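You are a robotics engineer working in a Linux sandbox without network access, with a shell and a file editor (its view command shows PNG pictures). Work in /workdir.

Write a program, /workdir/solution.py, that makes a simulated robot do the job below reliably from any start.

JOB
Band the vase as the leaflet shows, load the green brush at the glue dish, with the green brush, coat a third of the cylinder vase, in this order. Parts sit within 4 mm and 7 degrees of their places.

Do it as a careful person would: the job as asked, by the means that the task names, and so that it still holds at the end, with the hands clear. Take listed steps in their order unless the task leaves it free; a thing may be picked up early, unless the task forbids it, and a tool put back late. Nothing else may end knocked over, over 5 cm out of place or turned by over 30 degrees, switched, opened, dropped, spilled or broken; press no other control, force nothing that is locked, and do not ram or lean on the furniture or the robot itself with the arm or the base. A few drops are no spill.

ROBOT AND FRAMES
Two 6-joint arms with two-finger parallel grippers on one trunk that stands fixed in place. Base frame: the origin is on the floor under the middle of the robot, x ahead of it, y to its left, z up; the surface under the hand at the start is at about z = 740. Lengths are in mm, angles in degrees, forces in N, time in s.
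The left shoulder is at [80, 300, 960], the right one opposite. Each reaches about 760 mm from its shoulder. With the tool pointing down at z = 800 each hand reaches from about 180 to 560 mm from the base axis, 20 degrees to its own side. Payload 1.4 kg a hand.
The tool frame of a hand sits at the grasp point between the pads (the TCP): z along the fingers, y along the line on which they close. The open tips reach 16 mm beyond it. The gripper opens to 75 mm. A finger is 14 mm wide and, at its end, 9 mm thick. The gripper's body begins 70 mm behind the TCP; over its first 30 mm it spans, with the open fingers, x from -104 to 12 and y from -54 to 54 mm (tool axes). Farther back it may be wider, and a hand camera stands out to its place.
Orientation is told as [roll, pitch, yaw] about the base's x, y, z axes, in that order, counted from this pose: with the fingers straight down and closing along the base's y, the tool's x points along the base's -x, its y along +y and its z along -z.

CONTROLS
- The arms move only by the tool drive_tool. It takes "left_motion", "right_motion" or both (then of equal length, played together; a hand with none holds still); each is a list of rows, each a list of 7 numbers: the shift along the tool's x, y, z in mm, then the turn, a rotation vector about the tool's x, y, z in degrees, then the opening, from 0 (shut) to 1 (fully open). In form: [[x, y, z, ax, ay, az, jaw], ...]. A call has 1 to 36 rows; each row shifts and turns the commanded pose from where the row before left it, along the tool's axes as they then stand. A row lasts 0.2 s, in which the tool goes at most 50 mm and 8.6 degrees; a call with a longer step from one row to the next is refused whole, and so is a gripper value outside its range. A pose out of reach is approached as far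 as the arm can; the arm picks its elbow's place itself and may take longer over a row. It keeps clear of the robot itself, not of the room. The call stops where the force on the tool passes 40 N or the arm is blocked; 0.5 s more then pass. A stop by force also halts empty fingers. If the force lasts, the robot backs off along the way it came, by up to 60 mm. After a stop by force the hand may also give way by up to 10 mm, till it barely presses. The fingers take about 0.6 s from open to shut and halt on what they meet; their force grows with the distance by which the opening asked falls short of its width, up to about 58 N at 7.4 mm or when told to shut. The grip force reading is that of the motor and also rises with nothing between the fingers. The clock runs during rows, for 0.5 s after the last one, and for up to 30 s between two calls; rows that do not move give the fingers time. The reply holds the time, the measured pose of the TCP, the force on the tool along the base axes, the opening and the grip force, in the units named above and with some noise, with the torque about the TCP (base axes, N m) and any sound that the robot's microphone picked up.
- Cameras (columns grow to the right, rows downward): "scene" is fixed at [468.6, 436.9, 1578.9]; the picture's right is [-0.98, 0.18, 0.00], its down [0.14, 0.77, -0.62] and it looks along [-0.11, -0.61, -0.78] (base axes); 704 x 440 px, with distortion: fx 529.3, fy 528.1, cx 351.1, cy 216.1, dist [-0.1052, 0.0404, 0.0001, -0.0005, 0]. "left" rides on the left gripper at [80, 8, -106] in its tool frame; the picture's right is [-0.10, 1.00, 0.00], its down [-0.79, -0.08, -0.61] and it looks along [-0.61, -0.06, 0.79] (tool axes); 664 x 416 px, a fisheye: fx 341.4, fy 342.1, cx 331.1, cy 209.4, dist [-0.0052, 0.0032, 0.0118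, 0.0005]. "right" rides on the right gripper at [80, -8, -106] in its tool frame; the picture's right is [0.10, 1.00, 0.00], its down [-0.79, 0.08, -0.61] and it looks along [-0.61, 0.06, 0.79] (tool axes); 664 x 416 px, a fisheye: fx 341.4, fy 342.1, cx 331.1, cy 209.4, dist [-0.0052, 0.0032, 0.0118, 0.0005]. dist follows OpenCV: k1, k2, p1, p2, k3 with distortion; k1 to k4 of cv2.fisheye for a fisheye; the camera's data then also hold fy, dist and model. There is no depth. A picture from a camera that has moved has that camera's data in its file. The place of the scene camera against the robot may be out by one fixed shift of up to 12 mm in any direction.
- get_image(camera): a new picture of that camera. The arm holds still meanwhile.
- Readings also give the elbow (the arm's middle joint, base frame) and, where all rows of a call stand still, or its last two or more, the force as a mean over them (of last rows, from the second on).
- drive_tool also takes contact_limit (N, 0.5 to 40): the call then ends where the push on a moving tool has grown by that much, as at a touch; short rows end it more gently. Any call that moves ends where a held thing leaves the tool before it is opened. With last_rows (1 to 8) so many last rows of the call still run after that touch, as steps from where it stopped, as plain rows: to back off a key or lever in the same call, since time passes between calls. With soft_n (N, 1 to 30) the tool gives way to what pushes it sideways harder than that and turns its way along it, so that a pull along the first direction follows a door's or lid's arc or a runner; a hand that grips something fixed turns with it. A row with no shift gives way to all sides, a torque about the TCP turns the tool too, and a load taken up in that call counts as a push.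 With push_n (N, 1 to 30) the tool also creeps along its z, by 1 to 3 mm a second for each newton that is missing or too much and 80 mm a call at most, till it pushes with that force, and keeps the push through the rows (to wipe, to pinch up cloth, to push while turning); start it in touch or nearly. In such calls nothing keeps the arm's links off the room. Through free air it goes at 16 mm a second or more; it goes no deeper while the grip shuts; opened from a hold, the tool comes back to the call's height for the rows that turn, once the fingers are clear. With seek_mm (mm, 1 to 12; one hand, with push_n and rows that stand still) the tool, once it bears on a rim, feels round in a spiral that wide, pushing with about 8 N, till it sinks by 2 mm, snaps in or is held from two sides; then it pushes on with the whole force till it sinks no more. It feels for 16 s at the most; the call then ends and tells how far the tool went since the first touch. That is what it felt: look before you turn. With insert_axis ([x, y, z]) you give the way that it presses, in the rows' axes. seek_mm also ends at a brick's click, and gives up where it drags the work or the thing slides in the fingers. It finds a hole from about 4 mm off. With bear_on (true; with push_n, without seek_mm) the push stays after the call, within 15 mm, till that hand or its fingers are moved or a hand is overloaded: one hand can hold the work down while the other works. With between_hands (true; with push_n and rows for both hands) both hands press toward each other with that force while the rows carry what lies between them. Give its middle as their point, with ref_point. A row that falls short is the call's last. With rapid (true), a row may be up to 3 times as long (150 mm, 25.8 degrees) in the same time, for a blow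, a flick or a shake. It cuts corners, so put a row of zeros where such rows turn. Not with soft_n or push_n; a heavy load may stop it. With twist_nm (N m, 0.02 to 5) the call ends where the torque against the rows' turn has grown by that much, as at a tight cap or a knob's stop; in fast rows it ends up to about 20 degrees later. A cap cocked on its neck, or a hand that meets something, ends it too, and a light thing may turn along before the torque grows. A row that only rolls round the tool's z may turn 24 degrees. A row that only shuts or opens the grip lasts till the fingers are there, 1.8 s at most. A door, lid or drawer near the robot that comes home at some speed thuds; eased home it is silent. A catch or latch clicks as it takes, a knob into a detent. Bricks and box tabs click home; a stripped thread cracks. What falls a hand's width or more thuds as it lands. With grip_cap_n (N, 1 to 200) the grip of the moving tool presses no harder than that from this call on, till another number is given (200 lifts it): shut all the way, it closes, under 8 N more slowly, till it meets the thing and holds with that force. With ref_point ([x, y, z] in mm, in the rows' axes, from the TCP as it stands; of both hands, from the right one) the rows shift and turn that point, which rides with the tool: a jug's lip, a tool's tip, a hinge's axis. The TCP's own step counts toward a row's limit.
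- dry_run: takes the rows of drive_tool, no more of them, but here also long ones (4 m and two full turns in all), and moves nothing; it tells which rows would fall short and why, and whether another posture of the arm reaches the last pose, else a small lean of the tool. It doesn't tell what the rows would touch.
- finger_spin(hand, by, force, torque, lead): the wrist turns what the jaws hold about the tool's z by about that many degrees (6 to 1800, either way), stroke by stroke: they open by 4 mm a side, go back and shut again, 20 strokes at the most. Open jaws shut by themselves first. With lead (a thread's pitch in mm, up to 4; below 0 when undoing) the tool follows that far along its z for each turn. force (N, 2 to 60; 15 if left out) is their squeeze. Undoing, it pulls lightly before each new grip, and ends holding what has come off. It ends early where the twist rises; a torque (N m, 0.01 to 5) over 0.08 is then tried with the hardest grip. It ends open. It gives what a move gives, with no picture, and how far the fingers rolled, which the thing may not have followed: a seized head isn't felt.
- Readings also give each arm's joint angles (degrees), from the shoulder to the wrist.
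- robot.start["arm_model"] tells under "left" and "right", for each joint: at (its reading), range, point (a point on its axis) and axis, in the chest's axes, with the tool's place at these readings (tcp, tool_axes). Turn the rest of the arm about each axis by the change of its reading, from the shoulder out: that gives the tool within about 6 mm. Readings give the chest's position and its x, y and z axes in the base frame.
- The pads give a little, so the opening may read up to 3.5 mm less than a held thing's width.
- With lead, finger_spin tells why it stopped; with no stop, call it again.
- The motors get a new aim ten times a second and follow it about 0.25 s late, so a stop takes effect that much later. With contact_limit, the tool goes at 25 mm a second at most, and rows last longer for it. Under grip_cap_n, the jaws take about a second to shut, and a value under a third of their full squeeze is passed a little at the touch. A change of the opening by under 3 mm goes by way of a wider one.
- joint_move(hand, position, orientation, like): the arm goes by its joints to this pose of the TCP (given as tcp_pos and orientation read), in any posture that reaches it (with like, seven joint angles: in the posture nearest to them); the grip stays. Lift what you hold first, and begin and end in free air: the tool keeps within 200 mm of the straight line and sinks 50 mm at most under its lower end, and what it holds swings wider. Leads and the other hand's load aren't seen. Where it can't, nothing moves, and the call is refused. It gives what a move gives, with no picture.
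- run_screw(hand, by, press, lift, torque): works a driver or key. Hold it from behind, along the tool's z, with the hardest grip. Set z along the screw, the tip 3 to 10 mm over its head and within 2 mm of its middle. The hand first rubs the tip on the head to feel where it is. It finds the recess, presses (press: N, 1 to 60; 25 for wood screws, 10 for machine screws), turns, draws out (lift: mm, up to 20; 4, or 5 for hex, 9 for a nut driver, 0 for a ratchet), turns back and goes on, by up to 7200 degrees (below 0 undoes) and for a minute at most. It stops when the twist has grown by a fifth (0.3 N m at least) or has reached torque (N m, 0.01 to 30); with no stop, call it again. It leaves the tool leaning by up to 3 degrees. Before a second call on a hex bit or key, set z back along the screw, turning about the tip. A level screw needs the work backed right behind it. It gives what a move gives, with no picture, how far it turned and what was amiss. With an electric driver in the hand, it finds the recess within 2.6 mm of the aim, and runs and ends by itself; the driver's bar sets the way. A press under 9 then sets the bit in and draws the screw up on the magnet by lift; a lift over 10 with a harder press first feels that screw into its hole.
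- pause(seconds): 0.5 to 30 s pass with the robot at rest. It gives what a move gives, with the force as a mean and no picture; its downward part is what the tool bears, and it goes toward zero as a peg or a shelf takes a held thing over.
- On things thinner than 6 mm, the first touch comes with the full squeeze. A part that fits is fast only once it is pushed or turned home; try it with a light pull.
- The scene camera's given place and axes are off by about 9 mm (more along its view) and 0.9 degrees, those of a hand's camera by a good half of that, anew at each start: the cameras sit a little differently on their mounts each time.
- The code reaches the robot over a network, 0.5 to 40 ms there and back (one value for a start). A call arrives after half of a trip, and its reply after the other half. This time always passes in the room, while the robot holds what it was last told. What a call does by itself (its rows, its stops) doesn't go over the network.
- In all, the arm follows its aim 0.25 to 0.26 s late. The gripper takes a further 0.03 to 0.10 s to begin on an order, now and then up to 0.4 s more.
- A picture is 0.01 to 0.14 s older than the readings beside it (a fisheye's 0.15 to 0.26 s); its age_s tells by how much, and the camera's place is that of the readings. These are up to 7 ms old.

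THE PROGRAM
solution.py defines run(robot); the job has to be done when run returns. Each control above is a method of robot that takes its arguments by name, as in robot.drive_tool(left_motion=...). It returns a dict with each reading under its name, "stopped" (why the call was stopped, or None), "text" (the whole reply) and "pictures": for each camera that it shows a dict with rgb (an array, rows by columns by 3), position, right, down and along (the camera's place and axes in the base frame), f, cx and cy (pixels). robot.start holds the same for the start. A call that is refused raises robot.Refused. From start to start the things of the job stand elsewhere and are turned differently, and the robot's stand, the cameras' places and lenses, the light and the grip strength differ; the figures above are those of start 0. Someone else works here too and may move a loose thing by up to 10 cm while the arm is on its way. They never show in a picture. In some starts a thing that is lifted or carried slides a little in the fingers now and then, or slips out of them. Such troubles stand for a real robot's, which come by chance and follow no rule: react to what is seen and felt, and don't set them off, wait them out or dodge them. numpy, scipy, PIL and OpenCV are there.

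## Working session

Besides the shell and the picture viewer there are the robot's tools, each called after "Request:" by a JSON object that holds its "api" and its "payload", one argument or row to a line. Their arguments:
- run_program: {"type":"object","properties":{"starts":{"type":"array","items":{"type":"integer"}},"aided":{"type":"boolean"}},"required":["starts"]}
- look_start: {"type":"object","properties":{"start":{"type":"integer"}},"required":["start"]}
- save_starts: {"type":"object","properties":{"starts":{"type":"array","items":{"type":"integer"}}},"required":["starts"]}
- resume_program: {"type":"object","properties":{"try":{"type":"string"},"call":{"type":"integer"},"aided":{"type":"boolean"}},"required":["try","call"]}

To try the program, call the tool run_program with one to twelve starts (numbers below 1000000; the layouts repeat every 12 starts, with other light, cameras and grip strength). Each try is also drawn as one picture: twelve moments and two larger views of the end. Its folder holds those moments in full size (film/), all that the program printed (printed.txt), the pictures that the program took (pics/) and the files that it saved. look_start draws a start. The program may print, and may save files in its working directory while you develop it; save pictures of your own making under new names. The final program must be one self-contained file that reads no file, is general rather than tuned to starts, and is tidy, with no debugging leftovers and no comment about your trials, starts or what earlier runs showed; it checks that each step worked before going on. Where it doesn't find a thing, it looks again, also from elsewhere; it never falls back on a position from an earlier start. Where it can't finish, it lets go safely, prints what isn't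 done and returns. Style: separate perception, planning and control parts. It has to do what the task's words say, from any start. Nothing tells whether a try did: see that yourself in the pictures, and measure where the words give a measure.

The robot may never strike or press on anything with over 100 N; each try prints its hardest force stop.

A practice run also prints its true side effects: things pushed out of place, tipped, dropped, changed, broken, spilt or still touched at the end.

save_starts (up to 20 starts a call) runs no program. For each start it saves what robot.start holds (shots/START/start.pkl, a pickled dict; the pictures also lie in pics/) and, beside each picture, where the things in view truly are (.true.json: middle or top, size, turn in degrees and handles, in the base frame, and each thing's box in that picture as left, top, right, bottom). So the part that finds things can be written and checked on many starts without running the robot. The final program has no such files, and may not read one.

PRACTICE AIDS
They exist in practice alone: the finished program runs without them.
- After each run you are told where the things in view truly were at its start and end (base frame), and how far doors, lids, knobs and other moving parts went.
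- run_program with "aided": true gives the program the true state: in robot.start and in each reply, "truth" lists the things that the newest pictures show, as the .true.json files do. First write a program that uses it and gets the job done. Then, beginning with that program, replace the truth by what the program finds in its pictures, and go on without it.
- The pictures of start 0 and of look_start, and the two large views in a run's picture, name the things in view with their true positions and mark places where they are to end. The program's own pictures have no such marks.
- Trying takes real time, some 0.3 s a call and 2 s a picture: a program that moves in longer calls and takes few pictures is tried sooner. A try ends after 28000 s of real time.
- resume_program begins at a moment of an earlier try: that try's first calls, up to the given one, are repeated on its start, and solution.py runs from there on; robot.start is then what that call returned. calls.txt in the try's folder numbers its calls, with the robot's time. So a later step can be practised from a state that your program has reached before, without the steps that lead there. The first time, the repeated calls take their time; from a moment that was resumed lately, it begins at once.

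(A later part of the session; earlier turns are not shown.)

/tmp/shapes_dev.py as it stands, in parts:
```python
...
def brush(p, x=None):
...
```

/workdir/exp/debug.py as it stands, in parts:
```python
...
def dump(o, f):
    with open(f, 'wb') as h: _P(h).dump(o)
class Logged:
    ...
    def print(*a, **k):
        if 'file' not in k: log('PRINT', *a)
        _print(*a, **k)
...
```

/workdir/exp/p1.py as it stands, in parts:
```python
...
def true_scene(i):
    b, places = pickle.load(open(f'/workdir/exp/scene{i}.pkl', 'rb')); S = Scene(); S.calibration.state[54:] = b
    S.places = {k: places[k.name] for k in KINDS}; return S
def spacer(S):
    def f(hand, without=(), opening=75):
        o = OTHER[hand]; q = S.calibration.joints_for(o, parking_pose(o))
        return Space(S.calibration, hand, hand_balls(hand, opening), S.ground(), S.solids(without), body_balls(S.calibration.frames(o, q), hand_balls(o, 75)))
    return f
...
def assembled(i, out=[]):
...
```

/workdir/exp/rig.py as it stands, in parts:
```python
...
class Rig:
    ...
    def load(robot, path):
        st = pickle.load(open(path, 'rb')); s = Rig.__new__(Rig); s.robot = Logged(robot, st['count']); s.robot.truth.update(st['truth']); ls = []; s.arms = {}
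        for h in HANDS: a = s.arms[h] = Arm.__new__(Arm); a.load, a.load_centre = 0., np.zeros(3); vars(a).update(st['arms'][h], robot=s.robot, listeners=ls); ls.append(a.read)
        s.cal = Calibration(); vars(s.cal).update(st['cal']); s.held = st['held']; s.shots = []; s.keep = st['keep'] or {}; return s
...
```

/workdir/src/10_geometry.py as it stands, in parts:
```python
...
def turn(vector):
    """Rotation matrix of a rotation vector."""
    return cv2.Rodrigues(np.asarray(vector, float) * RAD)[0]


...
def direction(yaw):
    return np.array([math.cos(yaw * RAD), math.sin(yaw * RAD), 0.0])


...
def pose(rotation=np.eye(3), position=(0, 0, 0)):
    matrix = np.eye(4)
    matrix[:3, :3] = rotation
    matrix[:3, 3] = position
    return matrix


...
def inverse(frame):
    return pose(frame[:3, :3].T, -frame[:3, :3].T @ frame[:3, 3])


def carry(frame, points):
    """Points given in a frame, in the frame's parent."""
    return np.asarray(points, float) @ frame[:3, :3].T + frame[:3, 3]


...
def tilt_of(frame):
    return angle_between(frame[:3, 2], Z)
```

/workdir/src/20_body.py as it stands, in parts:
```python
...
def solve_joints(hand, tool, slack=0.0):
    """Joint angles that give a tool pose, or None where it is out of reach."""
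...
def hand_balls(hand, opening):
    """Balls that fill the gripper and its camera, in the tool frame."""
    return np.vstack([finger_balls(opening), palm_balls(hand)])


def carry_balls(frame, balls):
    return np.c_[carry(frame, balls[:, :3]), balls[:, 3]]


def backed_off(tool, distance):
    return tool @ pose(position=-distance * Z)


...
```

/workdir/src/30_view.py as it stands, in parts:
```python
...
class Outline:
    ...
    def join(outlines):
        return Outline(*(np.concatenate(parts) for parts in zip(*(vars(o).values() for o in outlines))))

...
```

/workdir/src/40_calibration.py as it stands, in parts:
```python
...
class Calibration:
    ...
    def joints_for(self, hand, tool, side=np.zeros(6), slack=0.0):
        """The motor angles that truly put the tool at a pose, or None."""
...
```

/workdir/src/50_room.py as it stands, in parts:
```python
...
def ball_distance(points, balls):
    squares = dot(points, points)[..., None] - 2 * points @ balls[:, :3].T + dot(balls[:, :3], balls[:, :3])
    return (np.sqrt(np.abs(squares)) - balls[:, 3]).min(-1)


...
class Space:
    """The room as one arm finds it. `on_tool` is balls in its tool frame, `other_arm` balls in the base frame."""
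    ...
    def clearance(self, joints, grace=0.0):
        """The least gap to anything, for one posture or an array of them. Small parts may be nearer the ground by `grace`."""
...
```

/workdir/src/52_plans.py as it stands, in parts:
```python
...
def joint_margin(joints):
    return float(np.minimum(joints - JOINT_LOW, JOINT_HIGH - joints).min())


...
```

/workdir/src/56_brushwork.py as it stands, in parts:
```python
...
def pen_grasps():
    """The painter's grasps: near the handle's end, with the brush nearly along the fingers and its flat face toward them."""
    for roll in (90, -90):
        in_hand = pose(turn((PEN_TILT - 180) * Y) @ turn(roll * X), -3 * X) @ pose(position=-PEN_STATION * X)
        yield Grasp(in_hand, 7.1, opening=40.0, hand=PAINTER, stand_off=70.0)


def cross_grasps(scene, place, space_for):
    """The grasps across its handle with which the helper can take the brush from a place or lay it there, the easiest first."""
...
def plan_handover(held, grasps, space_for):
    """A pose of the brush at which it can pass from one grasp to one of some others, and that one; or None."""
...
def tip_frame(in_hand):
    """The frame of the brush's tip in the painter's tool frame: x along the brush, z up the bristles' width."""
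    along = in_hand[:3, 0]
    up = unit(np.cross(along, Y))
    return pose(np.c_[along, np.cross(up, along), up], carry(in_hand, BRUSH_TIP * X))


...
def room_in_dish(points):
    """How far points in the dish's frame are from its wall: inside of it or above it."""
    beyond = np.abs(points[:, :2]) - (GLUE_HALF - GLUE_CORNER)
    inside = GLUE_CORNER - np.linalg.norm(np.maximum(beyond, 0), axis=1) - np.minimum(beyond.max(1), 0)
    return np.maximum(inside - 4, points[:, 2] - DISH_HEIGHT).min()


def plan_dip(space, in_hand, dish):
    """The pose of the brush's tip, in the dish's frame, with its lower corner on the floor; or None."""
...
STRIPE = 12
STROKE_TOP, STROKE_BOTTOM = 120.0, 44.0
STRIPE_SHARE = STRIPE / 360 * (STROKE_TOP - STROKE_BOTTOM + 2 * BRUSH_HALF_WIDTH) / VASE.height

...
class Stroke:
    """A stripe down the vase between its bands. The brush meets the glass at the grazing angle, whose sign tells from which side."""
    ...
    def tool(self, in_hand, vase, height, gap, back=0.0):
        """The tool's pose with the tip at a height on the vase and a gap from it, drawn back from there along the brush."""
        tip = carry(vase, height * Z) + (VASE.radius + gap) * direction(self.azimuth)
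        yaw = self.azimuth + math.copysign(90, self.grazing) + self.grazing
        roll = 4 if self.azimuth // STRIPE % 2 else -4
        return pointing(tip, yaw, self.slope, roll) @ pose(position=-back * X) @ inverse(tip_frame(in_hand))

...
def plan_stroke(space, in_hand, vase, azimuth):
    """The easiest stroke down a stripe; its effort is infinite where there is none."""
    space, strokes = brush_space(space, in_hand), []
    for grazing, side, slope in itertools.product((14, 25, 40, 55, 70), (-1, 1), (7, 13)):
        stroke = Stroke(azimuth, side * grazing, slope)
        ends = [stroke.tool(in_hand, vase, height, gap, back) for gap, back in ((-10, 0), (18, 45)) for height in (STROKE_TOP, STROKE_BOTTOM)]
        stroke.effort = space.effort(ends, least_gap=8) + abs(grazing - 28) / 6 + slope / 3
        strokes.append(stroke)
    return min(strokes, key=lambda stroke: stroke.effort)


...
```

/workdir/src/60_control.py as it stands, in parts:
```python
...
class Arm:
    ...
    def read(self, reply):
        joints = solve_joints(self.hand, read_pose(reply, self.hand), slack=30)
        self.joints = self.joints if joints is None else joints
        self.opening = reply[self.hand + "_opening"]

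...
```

```bash
cd /workdir; cat > exp/p2.py <<'EOF'
__name__ = 'm'; exec(open('/workdir/exp/p1.py').read())
def cached(i):
    p = f'/tmp/asm{i}.pkl'
    if not os.path.exists(p):
        S = assembled(i, []); pickle.dump({k.name: v for k, v in S.places.items()}, open(p, 'wb'))
    S = true_scene(i); P = pickle.load(open(p, 'rb')); S.places = {k: P[k.name] for k in KINDS}; S.seated = set(SEATS); return S
for i in map(int, sys.argv[1:]):
    S = cached(i); f = spacer(S); t = time.time()
    gs = cross_grasps(S, S.places[BRUSH], f); t1 = time.time()
    print(i, 'picks', len(gs), [(round(g.dislike), g.opening, inverse(g.in_hand)[0, 3].round(), round(180 - tilt_of(S.places[BRUSH] @ inverse(g.in_hand)))) for g in gs[:3]], f'{t1 - t:.1f}s')
    ho = plan_handover(gs[0], list(pen_grasps()), f) if gs else None; t2 = time.time()
    if ho:
        F, pen = ho; print('   handover', F[:3, 3].round(), F[:3, 0], f('left').joints_for(F @ inverse(pen.in_hand)).round(), f('right').joints_for(F @ inverse(gs[0].in_hand)).round(), f'{t2 - t1:.1f}s')
    else: print('   NO HANDOVER'); pen = next(pen_grasps())
    sp = f('left', [BRUSH]); D = S.places[DISH]; tip = plan_dip(sp, pen.in_hand, D); t3 = time.time()
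    if tip is None: print('   NO DIP')
    else: print('   dip', tip[:3, 3].round(), tip[:3, 0], round(room_in_dish(carry(tip, BRUSH_PROFILE)), 1), sp.joints_for(D @ tip @ inverse(tip_frame(pen.in_hand))).round(), f'{t3 - t2:.1f}s')
    V = S.places[VASE]; st = [plan_stroke(sp, pen.in_hand, V, a) for a in range(0, 360, 12)]
    print('   strokes', V[:2, 3].round(), sum(s.effort < math.inf for s in st), ' '.join('-' if s.effort == math.inf else f'{s.grazing}/{s.effort:.0f}' for s in st), f'{time.time() - t3:.1f}s', flush=True)
EOF
python exp/p2.py 0 1 2 3 4 5 > /tmp/o1 2>&1 & python exp/p2.py 6 7 8 9 10 11 > /tmp/o2 2>&1; wait; cat /tmp/o1 /tmp/o2
```

```text
0 picks 30 [(5, 34.0, np.float64(-1.0), 18), (5, 34.0, np.float64(-2.0), 5), (7, 34.0, np.float64(-3.0), 8)] 0.9s
   NO HANDOVER
   dip [ 6. -5.  8.] [ 0.46 -0.41 -0.79] 9.6 [-19.  46.  65.  44. 102.  23.] 0.9s
   strokes [ 412. -244.] 17 -14/14 -25/11 -25/9 -25/7 -25/5 -25/6 -40/9 -55/12 -70/15 70/16 55/13 40/11 40/9 25/8 25/6 25/7 14/9 - - - - - - - - - - - - - 3.4s
1 picks 24 [(4, 34.0, np.float64(-1.0), 18), (5, 34.0, np.float64(-2.0), 5), (9, 34.0, np.float64(0.0), 30)] 0.9s
   NO HANDOVER
   dip [ 12. -16.  10.] [ 0.5  -0.69 -0.53] 8.9 [ -5.  44.  88.   3. 111.  20.] 0.8s
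   strokes [465. -70.] 17 - -14/15 -14/12 -25/10 -25/8 -40/10 -55/13 -70/17 -70/19 70/20 70/17 55/15 40/14 40/13 25/10 14/13 14/20 14/23 - - - - - - - - - - - - 4.2s
2 picks 36 [(7, 34.0, np.float64(-2.0), 5), (10, 34.0, np.float64(-3.0), 8), (13, 25.0, np.float64(-2.0), 5)] 1.2s
   NO HANDOVER
   dip [  4. -16.   9.] [ 0.17 -0.72 -0.67] 18.4 [ -5.  -5. 145.   3.  90.  -0.] 1.3s
   strokes [522. -77.] 18 - - -14/12 -25/10 -25/8 -25/8 -40/10 -55/13 -70/14 -55/19 70/17 70/15 55/13 40/11 25/10 25/10 14/13 25/13 14/16 14/21 - - - - - - - - - - 4.0s
3 picks 36 [(12, 34.0, np.float64(11.0), 18), (13, 34.0, np.float64(10.0), 5), (15, 34.0, np.float64(10.0), 8)] 0.8s
   NO HANDOVER
   dip [ 11. -12.   9.] [ 0.5  -0.55 -0.67] 9.0 [-10.  45.  74.  30. 114.  34.] 1.1s
   strokes [467.  55.] 14 - - -14/23 -14/14 -25/12 -40/14 -40/15 -55/17 -70/19 -70/27 - 70/19 55/16 40/15 25/14 25/14 14/16 - - - - - - - - - - - - - 3.6s
4 picks 20 [(16, 34.0, np.float64(-0.0), 18), (17, 34.0, np.float64(-1.0), 5), (18, 34.0, np.float64(-2.0), 8)] 0.8s
   NO HANDOVER
   dip [-12.  16.  10.] [-0.5   0.68 -0.53] 8.9 [ -7.  57.  60.  42. 134.  60.] 0.9s
   strokes [ 415. -256.] 17 -14/15 -25/10 -25/9 -25/7 -25/5 -25/5 -40/7 -55/11 -70/13 70/15 55/13 40/11 40/9 25/8 25/6 25/6 14/8 - - - - - - - - - - - - - 3.8s
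5 picks 21 [(18, 34.0, np.float64(11.0), 8), (19, 34.0, np.float64(10.0), 5), (19, 34.0, np.float64(22.0), 5)] 0.8s
   NO HANDOVER
   dip [-12. -11.  10.] [-0.6  -0.53 -0.6 ] 7.8 [-32.  58.  54.  40.  56. -45.] 0.7s
   strokes [429. -88.] 16 - -14/15 -14/12 -25/10 -25/10 -40/12 -55/13 -70/16 -70/23 70/19 70/17 55/15 40/13 25/12 25/11 14/18 14/23 - - - - - - - - - - - - - 3.3s
6 picks 24 [(4, 34.0, np.float64(-1.0), 18), (8, 34.0, np.float64(0.0), 30), (10, 25.0, np.float64(-1.0), 18)] 0.8s
   NO HANDOVER
   dip [-13.   9.  10.] [-0.66  0.45 -0.6 ] 6.5 [  0.  50.  69.  26. 117.  33.] 0.9s
   strokes [ 502. -148.] 18 - -14/13 -25/11 -25/9 -25/7 -25/7 -25/9 -25/9 -40/13 -55/15 70/16 55/14 40/11 40/9 25/8 25/9 25/9 25/8 14/10 - - - - - - - - - - - 4.0s
7 picks 54 [(13, 34.0, np.float64(11.0), 18), (14, 34.0, np.float64(10.0), 5), (15, 34.0, np.float64(12.0), 30)] 0.5s
   NO HANDOVER
   dip [ 13. -16.  10.] [ 0.53 -0.67 -0.53] 8.8 [ -9.  23. 124. -15.  90.  -0.] 1.3s
   strokes [ 444. -157.] 17 - -14/12 -25/10 -25/9 -25/8 -40/10 -55/12 -70/15 -70/19 70/17 70/15 55/13 40/11 25/10 25/10 14/13 14/16 14/17 - - - - - - - - - - - - 3.2s
8 picks 43 [(19, 34.0, np.float64(20.0), 30), (20, 34.0, np.float64(-4.0), 18), (20, 34.0, np.float64(19.0), 40)] 0.6s
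   NO HANDOVER
   dip [ -2. -29.  11.] [-0.05 -0.93 -0.37] 11.5 [-14.  51.  90. -20.  90.  -0.] 0.7s
   strokes [ 485. -121.] 17 - -14/14 -14/11 -25/9 -25/7 -40/10 -40/11 -55/15 -70/15 70/19 70/16 55/14 40/12 40/10 25/9 14/10 25/14 14/16 - - - - - - - - - - - - 4.2s
9 picks 24 [(4, 34.0, np.float64(-1.0), 18), (8, 34.0, np.float64(0.0), 30), (10, 34.0, np.float64(-2.0), 5)] 0.7s
   NO HANDOVER
   dip [ -9. -27.  11.] [-0.29 -0.88 -0.37] 11.5 [-12.  44. 104. -27.  90.   0.] 0.8s
   strokes [ 513. -107.] 18 - -14/14 -14/12 -25/10 -25/8 -25/8 -40/10 -25/12 -70/14 -55/18 70/16 55/14 55/12 40/10 25/9 25/10 14/12 25/11 14/14 - - - - - - - - - - - 4.0s
10 picks 50 [(21, 34.0, np.float64(24.0), 30), (22, 34.0, np.float64(13.0), 40), (22, 34.0, np.float64(10.0), 5)] 1.1s
   NO HANDOVER
   dip [ 7. -4.  7.] [ 0.48 -0.26 -0.84] 9.0 [ 2. 45. 63. 48. 95. 11.] 1.0s
   strokes [441. -56.] 16 - -14/15 -14/13 -25/11 -25/10 -40/12 -55/14 -70/17 -70/22 70/23 70/18 55/16 40/14 25/13 25/10 14/16 14/23 - - - - - - - - - - - - - 3.9s
11 picks 114 [(17, 34.0, np.float64(10.0), 5), (18, 34.0, np.float64(11.0), 18), (19, 34.0, np.float64(9.0), 8)] 1.8s
   NO HANDOVER
   dip [ 12. -16.  10.] [ 0.51 -0.68 -0.53] 8.9 [-12.  28. 117. -13.  90.  -0.] 1.0s
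   strokes [502.  18.] 16 - - -14/15 -14/12 -25/10 -25/12 -40/12 -55/14 -70/16 -70/24 70/21 70/17 55/16 40/14 25/12 25/12 14/15 14/25 - - - - - - - - - - - - 4.1s
```

```bash
cd /workdir; python - <<'EOF'
def sub(f, a, b, n=1):
    s = open(f).read(); assert s.count(a) >= 1, (f, a); open(f, 'w').write(s.replace(a, b, n))
f = 'src/56_brushwork.py'
sub(f, '''        """The tool's pose with the tip at a height on the vase and a gap from it, drawn back from there along the brush."""
''', '''        """The tool's pose with the tip at a height on the vase and a gap from it, drawn back from there along the brush.

        The tip's edge lies along the glass, with its upper and its lower end pressed a little harder from stripe to stripe."""
''')
sub(f, '''        roll = 4 if self.azimuth // STRIPE % 2 else -4
''', '''        roll = -math.atan(math.sin(self.slope * RAD) * math.tan(self.grazing * RAD)) / RAD + (4 if self.azimuth // STRIPE % 2 else -4)
''')
sub(f, '''    for grazing, side, slope in itertools.product((14, 25, 40, 55, 70), (-1, 1), (7, 13)):
''', '''    for (grazing, slope), side in itertools.product(ANGLES_OF_ATTACK, (-1, 1)):
''')
sub(f, 'abs(grazing - 28) / 6 + slope / 3', 'abs(grazing - 28) / 6 + slope / 5')
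sub(f, 'STRIPE_SHARE =', 'ANGLES_OF_ATTACK = [*itertools.product((14, 25), (8, 18, 30, 42)), *itertools.product((40, 55), (8, 18)), (70, 8)]\nSTRIPE_SHARE =')
EOF
cat > /tmp/t.py <<'EOF'
import sys; sys.argv = ['x']; exec(open('/workdir/exp/p2.py').read())
pen = next(pen_grasps())
s = Stroke(0, 40, 18); T = s.tool(pen.in_hand, pose(), 100, 0); print('edge', (T @ tip_frame(pen.in_hand))[:3, 2])
s = Stroke(12, -40, 18); T = s.tool(pen.in_hand, pose(), 100, 0); print('edge', (T @ tip_frame(pen.in_hand))[:3, 2] @ direction(12))
for i in (0, 3, 9, 10):
    S = cached(i); f = spacer(S); sp = f('left', [BRUSH]); V = S.places[VASE]; t3 = time.time(); st = [plan_stroke(sp, pen.in_hand, V, a) for a in range(0, 360, 12)]
    print('   strokes', V[:2, 3].round(), sum(s.effort < math.inf for s in st), ' '.join('-' if s.effort == math.inf else f'{s.grazing}:{s.slope}/{s.effort:.0f}' for s in st), f'{time.time() - t3:.1f}s', flush=True)
S = cached(9); f = spacer(S); g = cross_grasps(S, S.places[BRUSH], f)[0]
for pen in pen_grasps():
    R_ = carry_balls(inverse(g.in_hand), hand_balls('right', 12)); L_ = carry_balls(inverse(pen.in_hand), hand_balls('left', 40))
    print((ball_distance(L_[:, :3], R_) - L_[:, 3]).min(), inverse(g.in_hand)[:3, 3])
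EOF
python /tmp/t.py
```

```text
edge [-0.43  0.02  0.9 ]
edge -0.43185891128729903
   strokes [ 412. -244.] 20 -14:8/13 -25:8/10 -25:8/8 -25:8/6 -25:8/4 -25:18/5 -40:18/6 -55:18/9 -55:18/10 70:8/15 55:8/12 40:8/10 40:8/8 25:8/7 25:8/5 25:18/5 14:8/8 25:30/14 14:30/18 14:30/21 - - - - - - - - - - 4.5s
   strokes [467.  55.] 21 - - -14:18/20 -14:8/13 -25:8/11 -40:8/13 -40:18/14 -25:30/14 -25:30/14 -25:30/15 -25:30/17 70:8/17 55:8/15 40:18/14 40:18/12 25:18/11 25:30/15 25:30/14 25:30/14 25:30/14 25:30/18 25:30/18 25:30/21 - - - - - - - 5.0s
   strokes [ 513. -107.] 21 - -14:8/13 -25:8/11 -25:8/9 -25:8/7 -25:18/7 -25:18/7 -25:18/7 -40:18/10 -55:18/15 70:8/15 55:8/13 40:8/11 40:8/9 25:8/8 25:18/8 25:18/7 25:18/7 14:18/10 25:30/15 25:30/17 14:30/21 - - - - - - - - 4.7s
   strokes [441. -56.] 22 - -14:8/14 -25:8/11 -25:8/10 -25:18/10 -40:18/12 -25:30/12 -25:30/13 -25:30/15 -25:30/16 70:8/17 55:8/15 40:8/12 25:8/11 25:8/9 25:30/15 25:30/13 25:30/12 25:30/16 14:30/19 25:30/21 14:30/23 14:30/29 - - - - - - - 4.2s
25.56658459454146 [-0.72 -0.    3.79]
25.562004839215852 [-0.72 -0.    3.79]
```

```bash
cd /workdir; sed -i 's/roll = -math.atan(math.sin(self.slope/roll = math.atan(math.sin(self.slope/' src/56_brushwork.py; cat >> /tmp/t.py <<'EOF'
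rng = np.random.default_rng(0); out = []
for k in range(20000):
    pen = list(pen_grasps())[k % 2]
    yaw, slope, roll, *place = rng.uniform((-180, -40, -180, 250, -200, 850), (180, 80, 180, 520, 250, 1100))
    frame = pose(turn(yaw * Z) @ turn(slope * Y) @ turn(roll * X), place); m = []
    for each in (pen, g):
        for share in (0, 1):
            q = solve_joints(each.hand, backed_off(frame @ inverse(each.in_hand), share * each.stand_off)); m.append(-1 if q is None else joint_margin(q))
            if m[-1] < 0: break
        if m[-1] < 0: break
    if min(m) > 3: out.append([min(m), k % 2, yaw, slope, roll, *place])
out = np.array(sorted(out, reverse=True)); print(len(out)); print(out[:25].round())
EOF
python /tmp/t.py; grep -h handover runs/017*/printed.txt
```

```text
edge [-0.06  0.35  0.94]
edge -0.055203727159490706
   strokes [ 412. -244.] 20 -14:8/17 -25:8/10 -25:8/8 -25:8/6 -25:8/4 -25:18/5 -40:18/7 -55:18/10 -70:8/15 55:8/15 40:8/13 40:8/11 40:8/9 25:8/7 25:8/6 25:18/6 14:8/8 25:30/13 25:30/17 14:30/19 - - - - - - - - - - 3.8s
   strokes [467.  55.] 21 - - -14:18/23 -14:8/13 -25:8/11 -25:18/11 -40:18/12 -25:30/13 -25:30/16 -25:30/16 -25:30/18 -25:30/18 55:18/17 40:18/14 25:18/13 25:18/12 25:30/15 25:30/15 25:30/13 25:30/14 25:30/16 25:30/17 14:30/21 - - - - - - - 2.9s
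   strokes [ 513. -107.] 21 - -14:8/15 -14:8/11 -25:8/9 -25:8/7 -25:18/7 -25:18/7 -25:18/8 -40:18/11 -55:18/14 55:8/16 55:8/14 40:8/11 40:8/10 25:8/8 25:18/8 25:18/8 25:18/7 14:18/10 25:30/15 25:30/16 14:30/22 - - - - - - - - 3.7s
   strokes [441. -56.] 21 - -14:8/14 -14:8/12 -25:8/10 -25:8/9 -40:8/10 -40:18/12 -25:30/13 -70:8/18 -25:30/21 70:8/17 55:8/15 40:8/13 25:8/12 25:8/10 25:30/15 25:30/13 25:30/13 25:30/14 25:30/16 25:30/19 14:30/21 - - - - - - - - 4.1s
25.56658459454146 [-0.72 -0.    3.79]
25.562004839215852 [-0.72 -0.    3.79]
121
[[  37.    0.  -51.   23.   59.  446.  -21. 1016.]
 [  35.    0.  -71.   11.   58.  302.  -51. 1085.]
 [  32.    0.  -73.   28.   28.  398.  -46.  961.]
 [  32.    0.  -75.   25.   56.  495.  -36.  938.]
 [  30.    0.  -41.   18.   79.  480.  -16. 1009.]
 [  29.    0.  -76.   31.   43.  482. -145.  951.]
 [  29.    0.  -53.   12.   61.  459.   78. 1029.]
 [  29.    0.  -70.   26.   42.  447. -104.  855.]
 [  26.    0.  -54.   42.   16.  252.   48.  970.]
 [  25.    0.  -38.    4.   71.  506.  165. 1061.]
 [  24.    0.  -41.    1.   78.  484.  136. 1062.]
 [  24.    0.  -61.   39.   18.  286.  -50.  971.]
 [  24.    0.  -79.   20.   -4.  293.  -97.  854.]
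 [  24.    0.  -39.   19.   76.  365.  179. 1055.]
 [  24.    0.  -64.   -1.   54.  413.  -87.  945.]
 [  23.    0.  -80.   20.   65.  251.  -92. 1066.]
 [  23.    0.  -79.   26.   42.  295.   21.  938.]
 [  22.    0.  -29.   33.   53.  336.   68. 1050.]
 [  22.    0.  -82.   16.   63.  252.    8. 1036.]
 [  21.    0.  -49.   17.   40.  436.   74.  866.]
 [  20.    0.  -56.   51.   31.  318.  212.  856.]
 [  20.    0.  -32.   25.   49.  431.   97.  956.]
 [  20.    0.  -72.   42.    7.  499.  -10.  893.]
 [  20.    0.  -78.   29.   38.  298.  -13. 1040.]
 [  19.    0.  -67.   14.    7.  432.  -47.  899.]]
handover 20 [397.15 136.05 947.76] [ 0.7  -0.6  -0.39] [ 47.53  25.97 124.81 -52.44  60.36 -65.9 ] [array([ -7.33, -21.01, 144.83,   1.77, 120.36,  -0.89]), array([  4.38, -35.11, 142.99,  22.58, 130.03,   7.36])]
```

```bash
cd /workdir; cat > /tmp/t.py <<'EOF'
import sys; sys.argv = ['x']; exec(open('/workdir/exp/p2.py').read())
S = cached(9); f = spacer(S); g = cross_grasps(S, S.places[BRUSH], f)[0]
_e = Space.effort; n = [0]
def e(self, tools, **k):
    r = _e(self, tools, **k); n[0] += 1
    if n[0] < 12:
        qs = [self.joints_for(t) for t in tools]
        print(self.hand, r, [None if q is None else self.clearance(q).round(1) for q in qs], tools[0][:3, 3])
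    return r
Space.effort = e
print(plan_handover(g, list(pen_grasps()), f), n)
EOF
python /tmp/t.py
```

```text
right 8.011147547271223 [np.float64(20.9), np.float64(60.9)] [ 345.39   58.87 1050.11]
left inf [np.float64(15.6), np.float64(-16.8)] [ 299.83   96.05 1069.7 ]
right 24.698423810009736 [np.float64(2.7), np.float64(16.6)] [448.81  21.75 934.65]
left inf [np.float64(15.6), np.float64(-16.8)] [432.02  74.46 962.61]
right 8.70696472137048 [np.float64(20.9), np.float64(60.9)] [287.81  22.01 911.64]
left inf [np.float64(15.6), np.float64(-16.8)] [261.84  65.42 947.46]
right 5.509508583856959 [np.float64(20.9), np.float64(60.9)] [357.31  88.65 856.2 ]
left inf [np.float64(15.6), np.float64(-16.8)] [340.15 142.01 882.67]
right 7.959400029559361 [np.float64(20.9), np.float64(60.9)] [279.4  -90.23 909.63]
left inf [np.float64(15.6), np.float64(-16.8)] [265.7  -37.57 939.3 ]
right 5.720205045839965 [np.float64(20.9), np.float64(60.9)] [ 324.3    34.76 1021.11]
None [300]
```

```bash
cd /workdir && wc -l src/*.py
```

```text
    17 src/00_head.py
   105 src/10_geometry.py
    28 src/12_solids.py
   153 src/20_body.py
   260 src/30_view.py
   226 src/35_shapes.py
   162 src/36_search.py
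   137 src/40_calibration.py
   191 src/45_scene.py
   110 src/50_room.py
    45 src/52_plans.py
   136 src/54_grasps.py
   157 src/56_brushwork.py
   154 src/60_control.py
   156 src/65_hands.py
   189 src/70_assembly.py
    49 src/90_run.py
  2275 total
```

```bash
cd /workdir && cat src/00_head.py src/10_geometry.py src/12_solids.py src/20_body.py
```

```text
"""Band the vase as the leaflet shows, load the green brush with glue and coat a third of the vase.

Parts of this file: geometry, the robot's body, perception, planning, control, and the job.
Lengths are in mm and angles in degrees; a pose is a 4 x 4 matrix in the base frame.
"""
import contextlib
import copy
import itertools
import math
from dataclasses import dataclass, field, replace
from typing import Callable

import cv2
import numpy as np
from scipy.ndimage import maximum_filter
from scipy.spatial.transform import Rotation


# ======================================================================================
# Geometry
# ======================================================================================

X, Y, Z = np.eye(3)
RAD = math.pi / 180


def unit(v):
    v = np.asarray(v, float)
    return v / np.maximum(np.linalg.norm(v, axis=-1, keepdims=True), 1e-9)


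def dot(a, b):
    return np.einsum("...k,...k", a, b)


def length(v):
    return float(np.linalg.norm(v))


def turn(vector):
    """Rotation matrix of a rotation vector."""
    return cv2.Rodrigues(np.asarray(vector, float) * RAD)[0]


def turn_vector(rotation):
    return Rotation.from_matrix(rotation).as_rotvec(degrees=True)


def turn_between(a, b):
    """Rotation vector of the shortest turn that takes direction a to direction b."""
    return unit(np.cross(a, b)) * angle_between(a, b)


def angle_between(a, b):
    return math.degrees(math.atan2(length(np.cross(a, b)), float(np.dot(a, b))))


def heading(v):
    return math.degrees(math.atan2(v[1], v[0]))


def direction(yaw):
    return np.array([math.cos(yaw * RAD), math.sin(yaw * RAD), 0.0])


def wrap(angle):
    return (angle + 180) % 360 - 180


def pose(rotation=np.eye(3), position=(0, 0, 0)):
    matrix = np.eye(4)
    matrix[:3, :3] = rotation
    matrix[:3, 3] = position
    return matrix


def flat_pose(x, y, z, yaw=0.0):
    return pose(turn(yaw * Z), (x, y, z))


def inverse(frame):
    return pose(frame[:3, :3].T, -frame[:3, :3].T @ frame[:3, 3])


def carry(frame, points):
    """Points given in a frame, in the frame's parent."""
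    return np.asarray(points, float) @ frame[:3, :3].T + frame[:3, 3]


def local(frame, points):
    """Points given in a frame's parent, in the frame."""
    return (np.asarray(points, float) - frame[:3, 3]) @ frame[:3, :3]


def shifted(frame, shift):
    return pose(frame[:3, :3], frame[:3, 3] + shift)


def nudged(frame, step):
    """A frame shifted by step[:3] and turned about its own origin by step[3:], in parent axes."""
    return pose(turn(step[3:]) @ frame[:3, :3], frame[:3, 3] + step[:3])


def difference(frame, origin):
    """The step that nudges origin to frame."""
    return np.r_[frame[:3, 3] - origin[:3, 3], turn_vector(frame[:3, :3] @ origin[:3, :3].T)]


def transport(source, target):
    """Matrix that restates a small rigid step about one point as a step about another."""
    matrix = np.eye(6)
    matrix[:3, 3:] = np.cross(np.eye(3), np.asarray(target) - source).T * RAD
    return matrix


def blend(a, b, share):
    return nudged(a, difference(b, a) * share)


def tilt_of(frame):
    return angle_between(frame[:3, 2], Z)

@dataclass
class Solid:
    """A box, or a cylinder about z with the radius half[0], centred on its frame."""
    frame: np.ndarray
    half: np.ndarray
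    round: bool = False
    opaque: bool = True

    def distance(self, points):
        p = np.abs(local(self.frame, points))
        if self.round:
            p = np.stack([np.hypot(p[..., 0], p[..., 1]), np.zeros(p.shape[:-1]), p[..., 2]], -1)
        beyond = p - self.half
        outside = np.maximum(beyond, 0)
        return np.sqrt(dot(outside, outside)) + np.minimum(beyond.max(-1), 0)

    def at(self, frame):
        return replace(self, frame=frame @ self.frame)


def block(low, high):
    return Solid(pose(position=np.add(low, high) / 2), np.subtract(high, low) / 2)


def drum(radius, bottom, top):
    return Solid(pose(position=(bottom + top) / 2 * Z), np.array([radius, radius, (top - bottom) / 2]), True)



# ======================================================================================
# The robot's body
# ======================================================================================

HANDS = ("left", "right")
SIDE = {"left": 1, "right": -1}
OTHER = {"left": "right", "right": "left"}
FULL_OPENING = 75.0
FINGERS_DOWN = np.diag([-1.0, 1.0, -1.0])

UPPER_ARM, FOREARM, WRIST_LINK = 264.0, np.array([-60.0, 0.0, 245.0]), 73.8
WRIST_TO_TCP = np.array([44.2, 0.0, 166.5])
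JOINT_AXES = np.array([Z, Y, Y, Y, X, Z])
JOINT_SKEWS = np.cross(np.eye(3), JOINT_AXES[:, None])
JOINT_ZERO = np.array([0, 0, 0, 0, 90.0, 0])
JOINT_LOW = np.array([-145.0, -85.0, 22.0, -85.0, 6.0, -115.0])
JOINT_HIGH = np.array([145.0, 115.0, 170.0, 86.0, 174.0, 115.0])
LINK_MASSES = np.array([0.0, 1.0, 0.9, 0.45, 0.35, 0.55])
LINK_CENTRES = np.array([(0, 0, 0, 1), (0, 0, 132, 1), (-50, 0, 130, 1), (20, 0, 50, 1), (0, 0, 30, 1), (0, 0, 70, 1)], float)


def tool_rotation(yaw, tilt=0.0, lean=0.0):
    """Fingers down with the camera behind them as seen along `yaw`, then tilted that way and leant to its left."""
    return turn(yaw * Z) @ turn(-tilt * Y) @ turn(lean * X) @ FINGERS_DOWN


def read_pose(reply, hand):
    rotation = Rotation.from_euler("xyz", reply[hand + "_orientation"], degrees=True).as_matrix()
    return pose(rotation @ FINGERS_DOWN, reply[hand + "_tcp_pos"])


def link_frames(hand, joints):
    """Frames of the six joints and of the tool, for one posture or an array of them.

    Both arms count their angles as the right one does."""
    angles = (np.asarray(joints) - JOINT_ZERO)[..., None, None] * RAD
    frames = np.zeros(angles.shape[:-3] + (7, 4, 4)) + np.eye(4)
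    frames[..., :6, :3, :3] += np.sin(angles) * JOINT_SKEWS + (1 - np.cos(angles)) * (JOINT_SKEWS @ JOINT_SKEWS)
    frames[..., :3, 3] = [(60, 300 * SIDE[hand], 960), 20 * X, UPPER_ARM * Z, FOREARM, WRIST_LINK * Z, 0 * Z, WRIST_TO_TCP]
    for link in range(1, 7):
        frames[..., link, :, :] = frames[..., link - 1, :, :] @ frames[..., link, :, :]
    return frames


def tool_pose(hand, joints):
    return link_frames(hand, joints)[..., 6, :, :]


def solve_joints(hand, tool, slack=0.0):
    """Joint angles that give a tool pose, or None where it is out of reach."""
    wrist = carry(tool, -WRIST_TO_TCP) - (60, 300 * SIDE[hand], 960)
    swing = heading(wrist)
    rotation = turn(-swing * Z) @ tool[:3, :3]
    pitch = math.atan2(rotation[0, 2], rotation[2, 2]) % (2 * math.pi)
    out = math.hypot(wrist[0], wrist[1]) - 20 - WRIST_LINK * math.sin(pitch)
    up = wrist[2] - WRIST_LINK * math.cos(pitch)
    fore = math.hypot(FOREARM[0], FOREARM[2])
    cosine = (out ** 2 + up ** 2 - UPPER_ARM ** 2 - fore ** 2) / (2 * UPPER_ARM * fore)
    if abs(cosine) > 1:
        return None
    bend = math.acos(cosine)
    shoulder = math.atan2(out, up) - math.atan2(fore * math.sin(bend), UPPER_ARM + fore * cosine)
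    elbow = bend + math.atan2(-FOREARM[0], FOREARM[2])
    sideways = math.asin(min(max(-rotation[1, 2], -1), 1))
    roll = math.atan2(rotation[1, 0], rotation[1, 1])
    joints = np.r_[swing, np.degrees([shoulder, elbow, pitch - shoulder - elbow, sideways, roll])] + JOINT_ZERO
    return joints if np.all(joints >= JOINT_LOW - slack) and np.all(joints <= JOINT_HIGH + slack) else None


def joint_jacobian(frames, point):
    """Step of a frame at `point` on the tool per degree of each joint."""
    axes = np.einsum("jab,jb->ja", frames[:6, :3, :3], JOINT_AXES)
    return np.r_[np.cross(axes, point - frames[:6, :3, 3]).T * RAD, axes.T]


def gravity_torques(frames):
    """The arm's own weight on each joint, in N m."""
    axes = np.einsum("...jab,jb->...ja", frames[..., :6, :3, :3], JOINT_AXES)
    centres = np.einsum("...jab,jb->...ja", frames[..., :6, :3, :], LINK_CENTRES)
    moments = np.cumsum((centres * LINK_MASSES[:, None])[..., ::-1, :], axis=-2)[..., ::-1, :]
    levers = moments - frames[..., :6, :3, 3] * np.cumsum(LINK_MASSES[::-1])[::-1, None]
    return -9.81e-3 * (axes[..., 0] * levers[..., 1] - axes[..., 1] * levers[..., 0])


def nominal_mount(hand):
    """The hand camera's pose in the tool frame."""
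    side = SIDE[hand]
    axes = [[-0.0974 * side, 0.9952, 0], [-0.7871, -0.0769 * side, -0.612], [-0.6091, -0.0597 * side, 0.7908]]
    left, _, right = np.linalg.svd(np.transpose(axes))
    return pose(left @ right, (79.5, 7.75 * side, -107.1))


def box_points(xs, ys, zs):
    return np.array(list(itertools.product(xs, ys, zs)), float)


def gripper_hulls(hand, opening):
    """Convex pieces that cover the gripper as its own camera sees it, in the tool frame."""
    tip = [(7.5, 0, 15.5), (7.5, 2.2, 14.5), (-4, 0, 15.5), (-16.4, 0, 1.6)]
    waist = [(7.5, 0, -12.7), (7.5, 6.8, -12.7), (-25.5, 0, -12.7)]
    root = [(7.5, 22.5, -50.5), (7.5, 26, -68), (7.5, 0, -68), (-62, 0, -68), (-62, 26, -68)]
    hulls = [(np.array(piece) + opening / 2 * Y) * [1, side, 1] for piece in (tip + waist, waist + root) for side in (-1, 1)]
    bar = box_points((0, 7.5), SIDE[hand] * (opening / 2 + np.linspace(-36, 26, 6)), (-64, -76))
    return hulls + [bar, box_points((-100, 1), np.linspace(-50, 50, 7), (-70.5, -100))]


def ball_row(a, b, count):
    """Balls (x, y, z, radius) evenly from one to another."""
    return np.linspace(a, b, count)


FINGER_BALLS = np.vstack([ball_row((5, 1.5, 13, 2.5), (-2, 1.5, 13, 2.5), 2), ball_row((4, 2, 5, 3.5), (-10, 2, 5, 3), 3),
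                          ball_row((3, 3, -4, 4), (-16, 2, -4, 4), 3), ball_row((3, 4, -14, 5), (-22, 4, -14, 5), 3),
                          ball_row((0, 7, -28, 8), (-28, 7, -28, 8), 3), ball_row((-4, 12, -46, 12), (-42, 12, -46, 12), 3),
                          ball_row((-5, 14, -62, 13), (-70, 14, -62, 13), 4)])
PLATE_BALLS = np.c_[box_points((-90, -61, -32, -3), (-39, -13, 13, 39), [-82]), np.full(16, 16.0)]
HOUSING_BALLS = ball_row((-44, 0, -112, 34), (-44, 0, -166, 34), 3)
ARM_BALLS = {1: ball_row((0, 0, 80, 50), (0, 0, 264, 55), 5),
             2: ball_row((-55, 0, 30, 45), (-60, 0, 245, 40), 6),
             3: np.array([(-35, 0, 35, 36), (-58, 0, 74, 38)], float)}


def finger_balls(opening):
    finger = FINGER_BALLS + [0, opening / 2, 0, 0]
    return np.vstack([finger, finger * [1, -1, 1, 1]])


def palm_balls(hand):
    camera = np.vstack([ball_row((5, 0, -126, 10), (62, 6 * SIDE[hand], -114, 10), 4), (85, 8 * SIDE[hand], -112, 20)])
    return np.vstack([PLATE_BALLS, HOUSING_BALLS, camera])


def hand_balls(hand, opening):
    """Balls that fill the gripper and its camera, in the tool frame."""
    return np.vstack([finger_balls(opening), palm_balls(hand)])


def carry_balls(frame, balls):
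    return np.c_[carry(frame, balls[:, :3]), balls[:, 3]]


def backed_off(tool, distance):
    return tool @ pose(position=-distance * Z)


def body_balls(frames, on_tool):
    """The arm's balls and those on the tool in the base frame, for one posture's frames or an array of them."""
    placed = []
    for link, balls in [*ARM_BALLS.items(), (6, on_tool)]:
        centres = balls[:, :3] @ np.swapaxes(frames[..., link, :3, :3], -1, -2) + frames[..., link, None, :3, 3]
        placed.append(np.concatenate([centres, np.broadcast_to(balls[:, 3:], centres.shape[:-1] + (1,))], axis=-1))
    return np.concatenate(placed, axis=-2)
```

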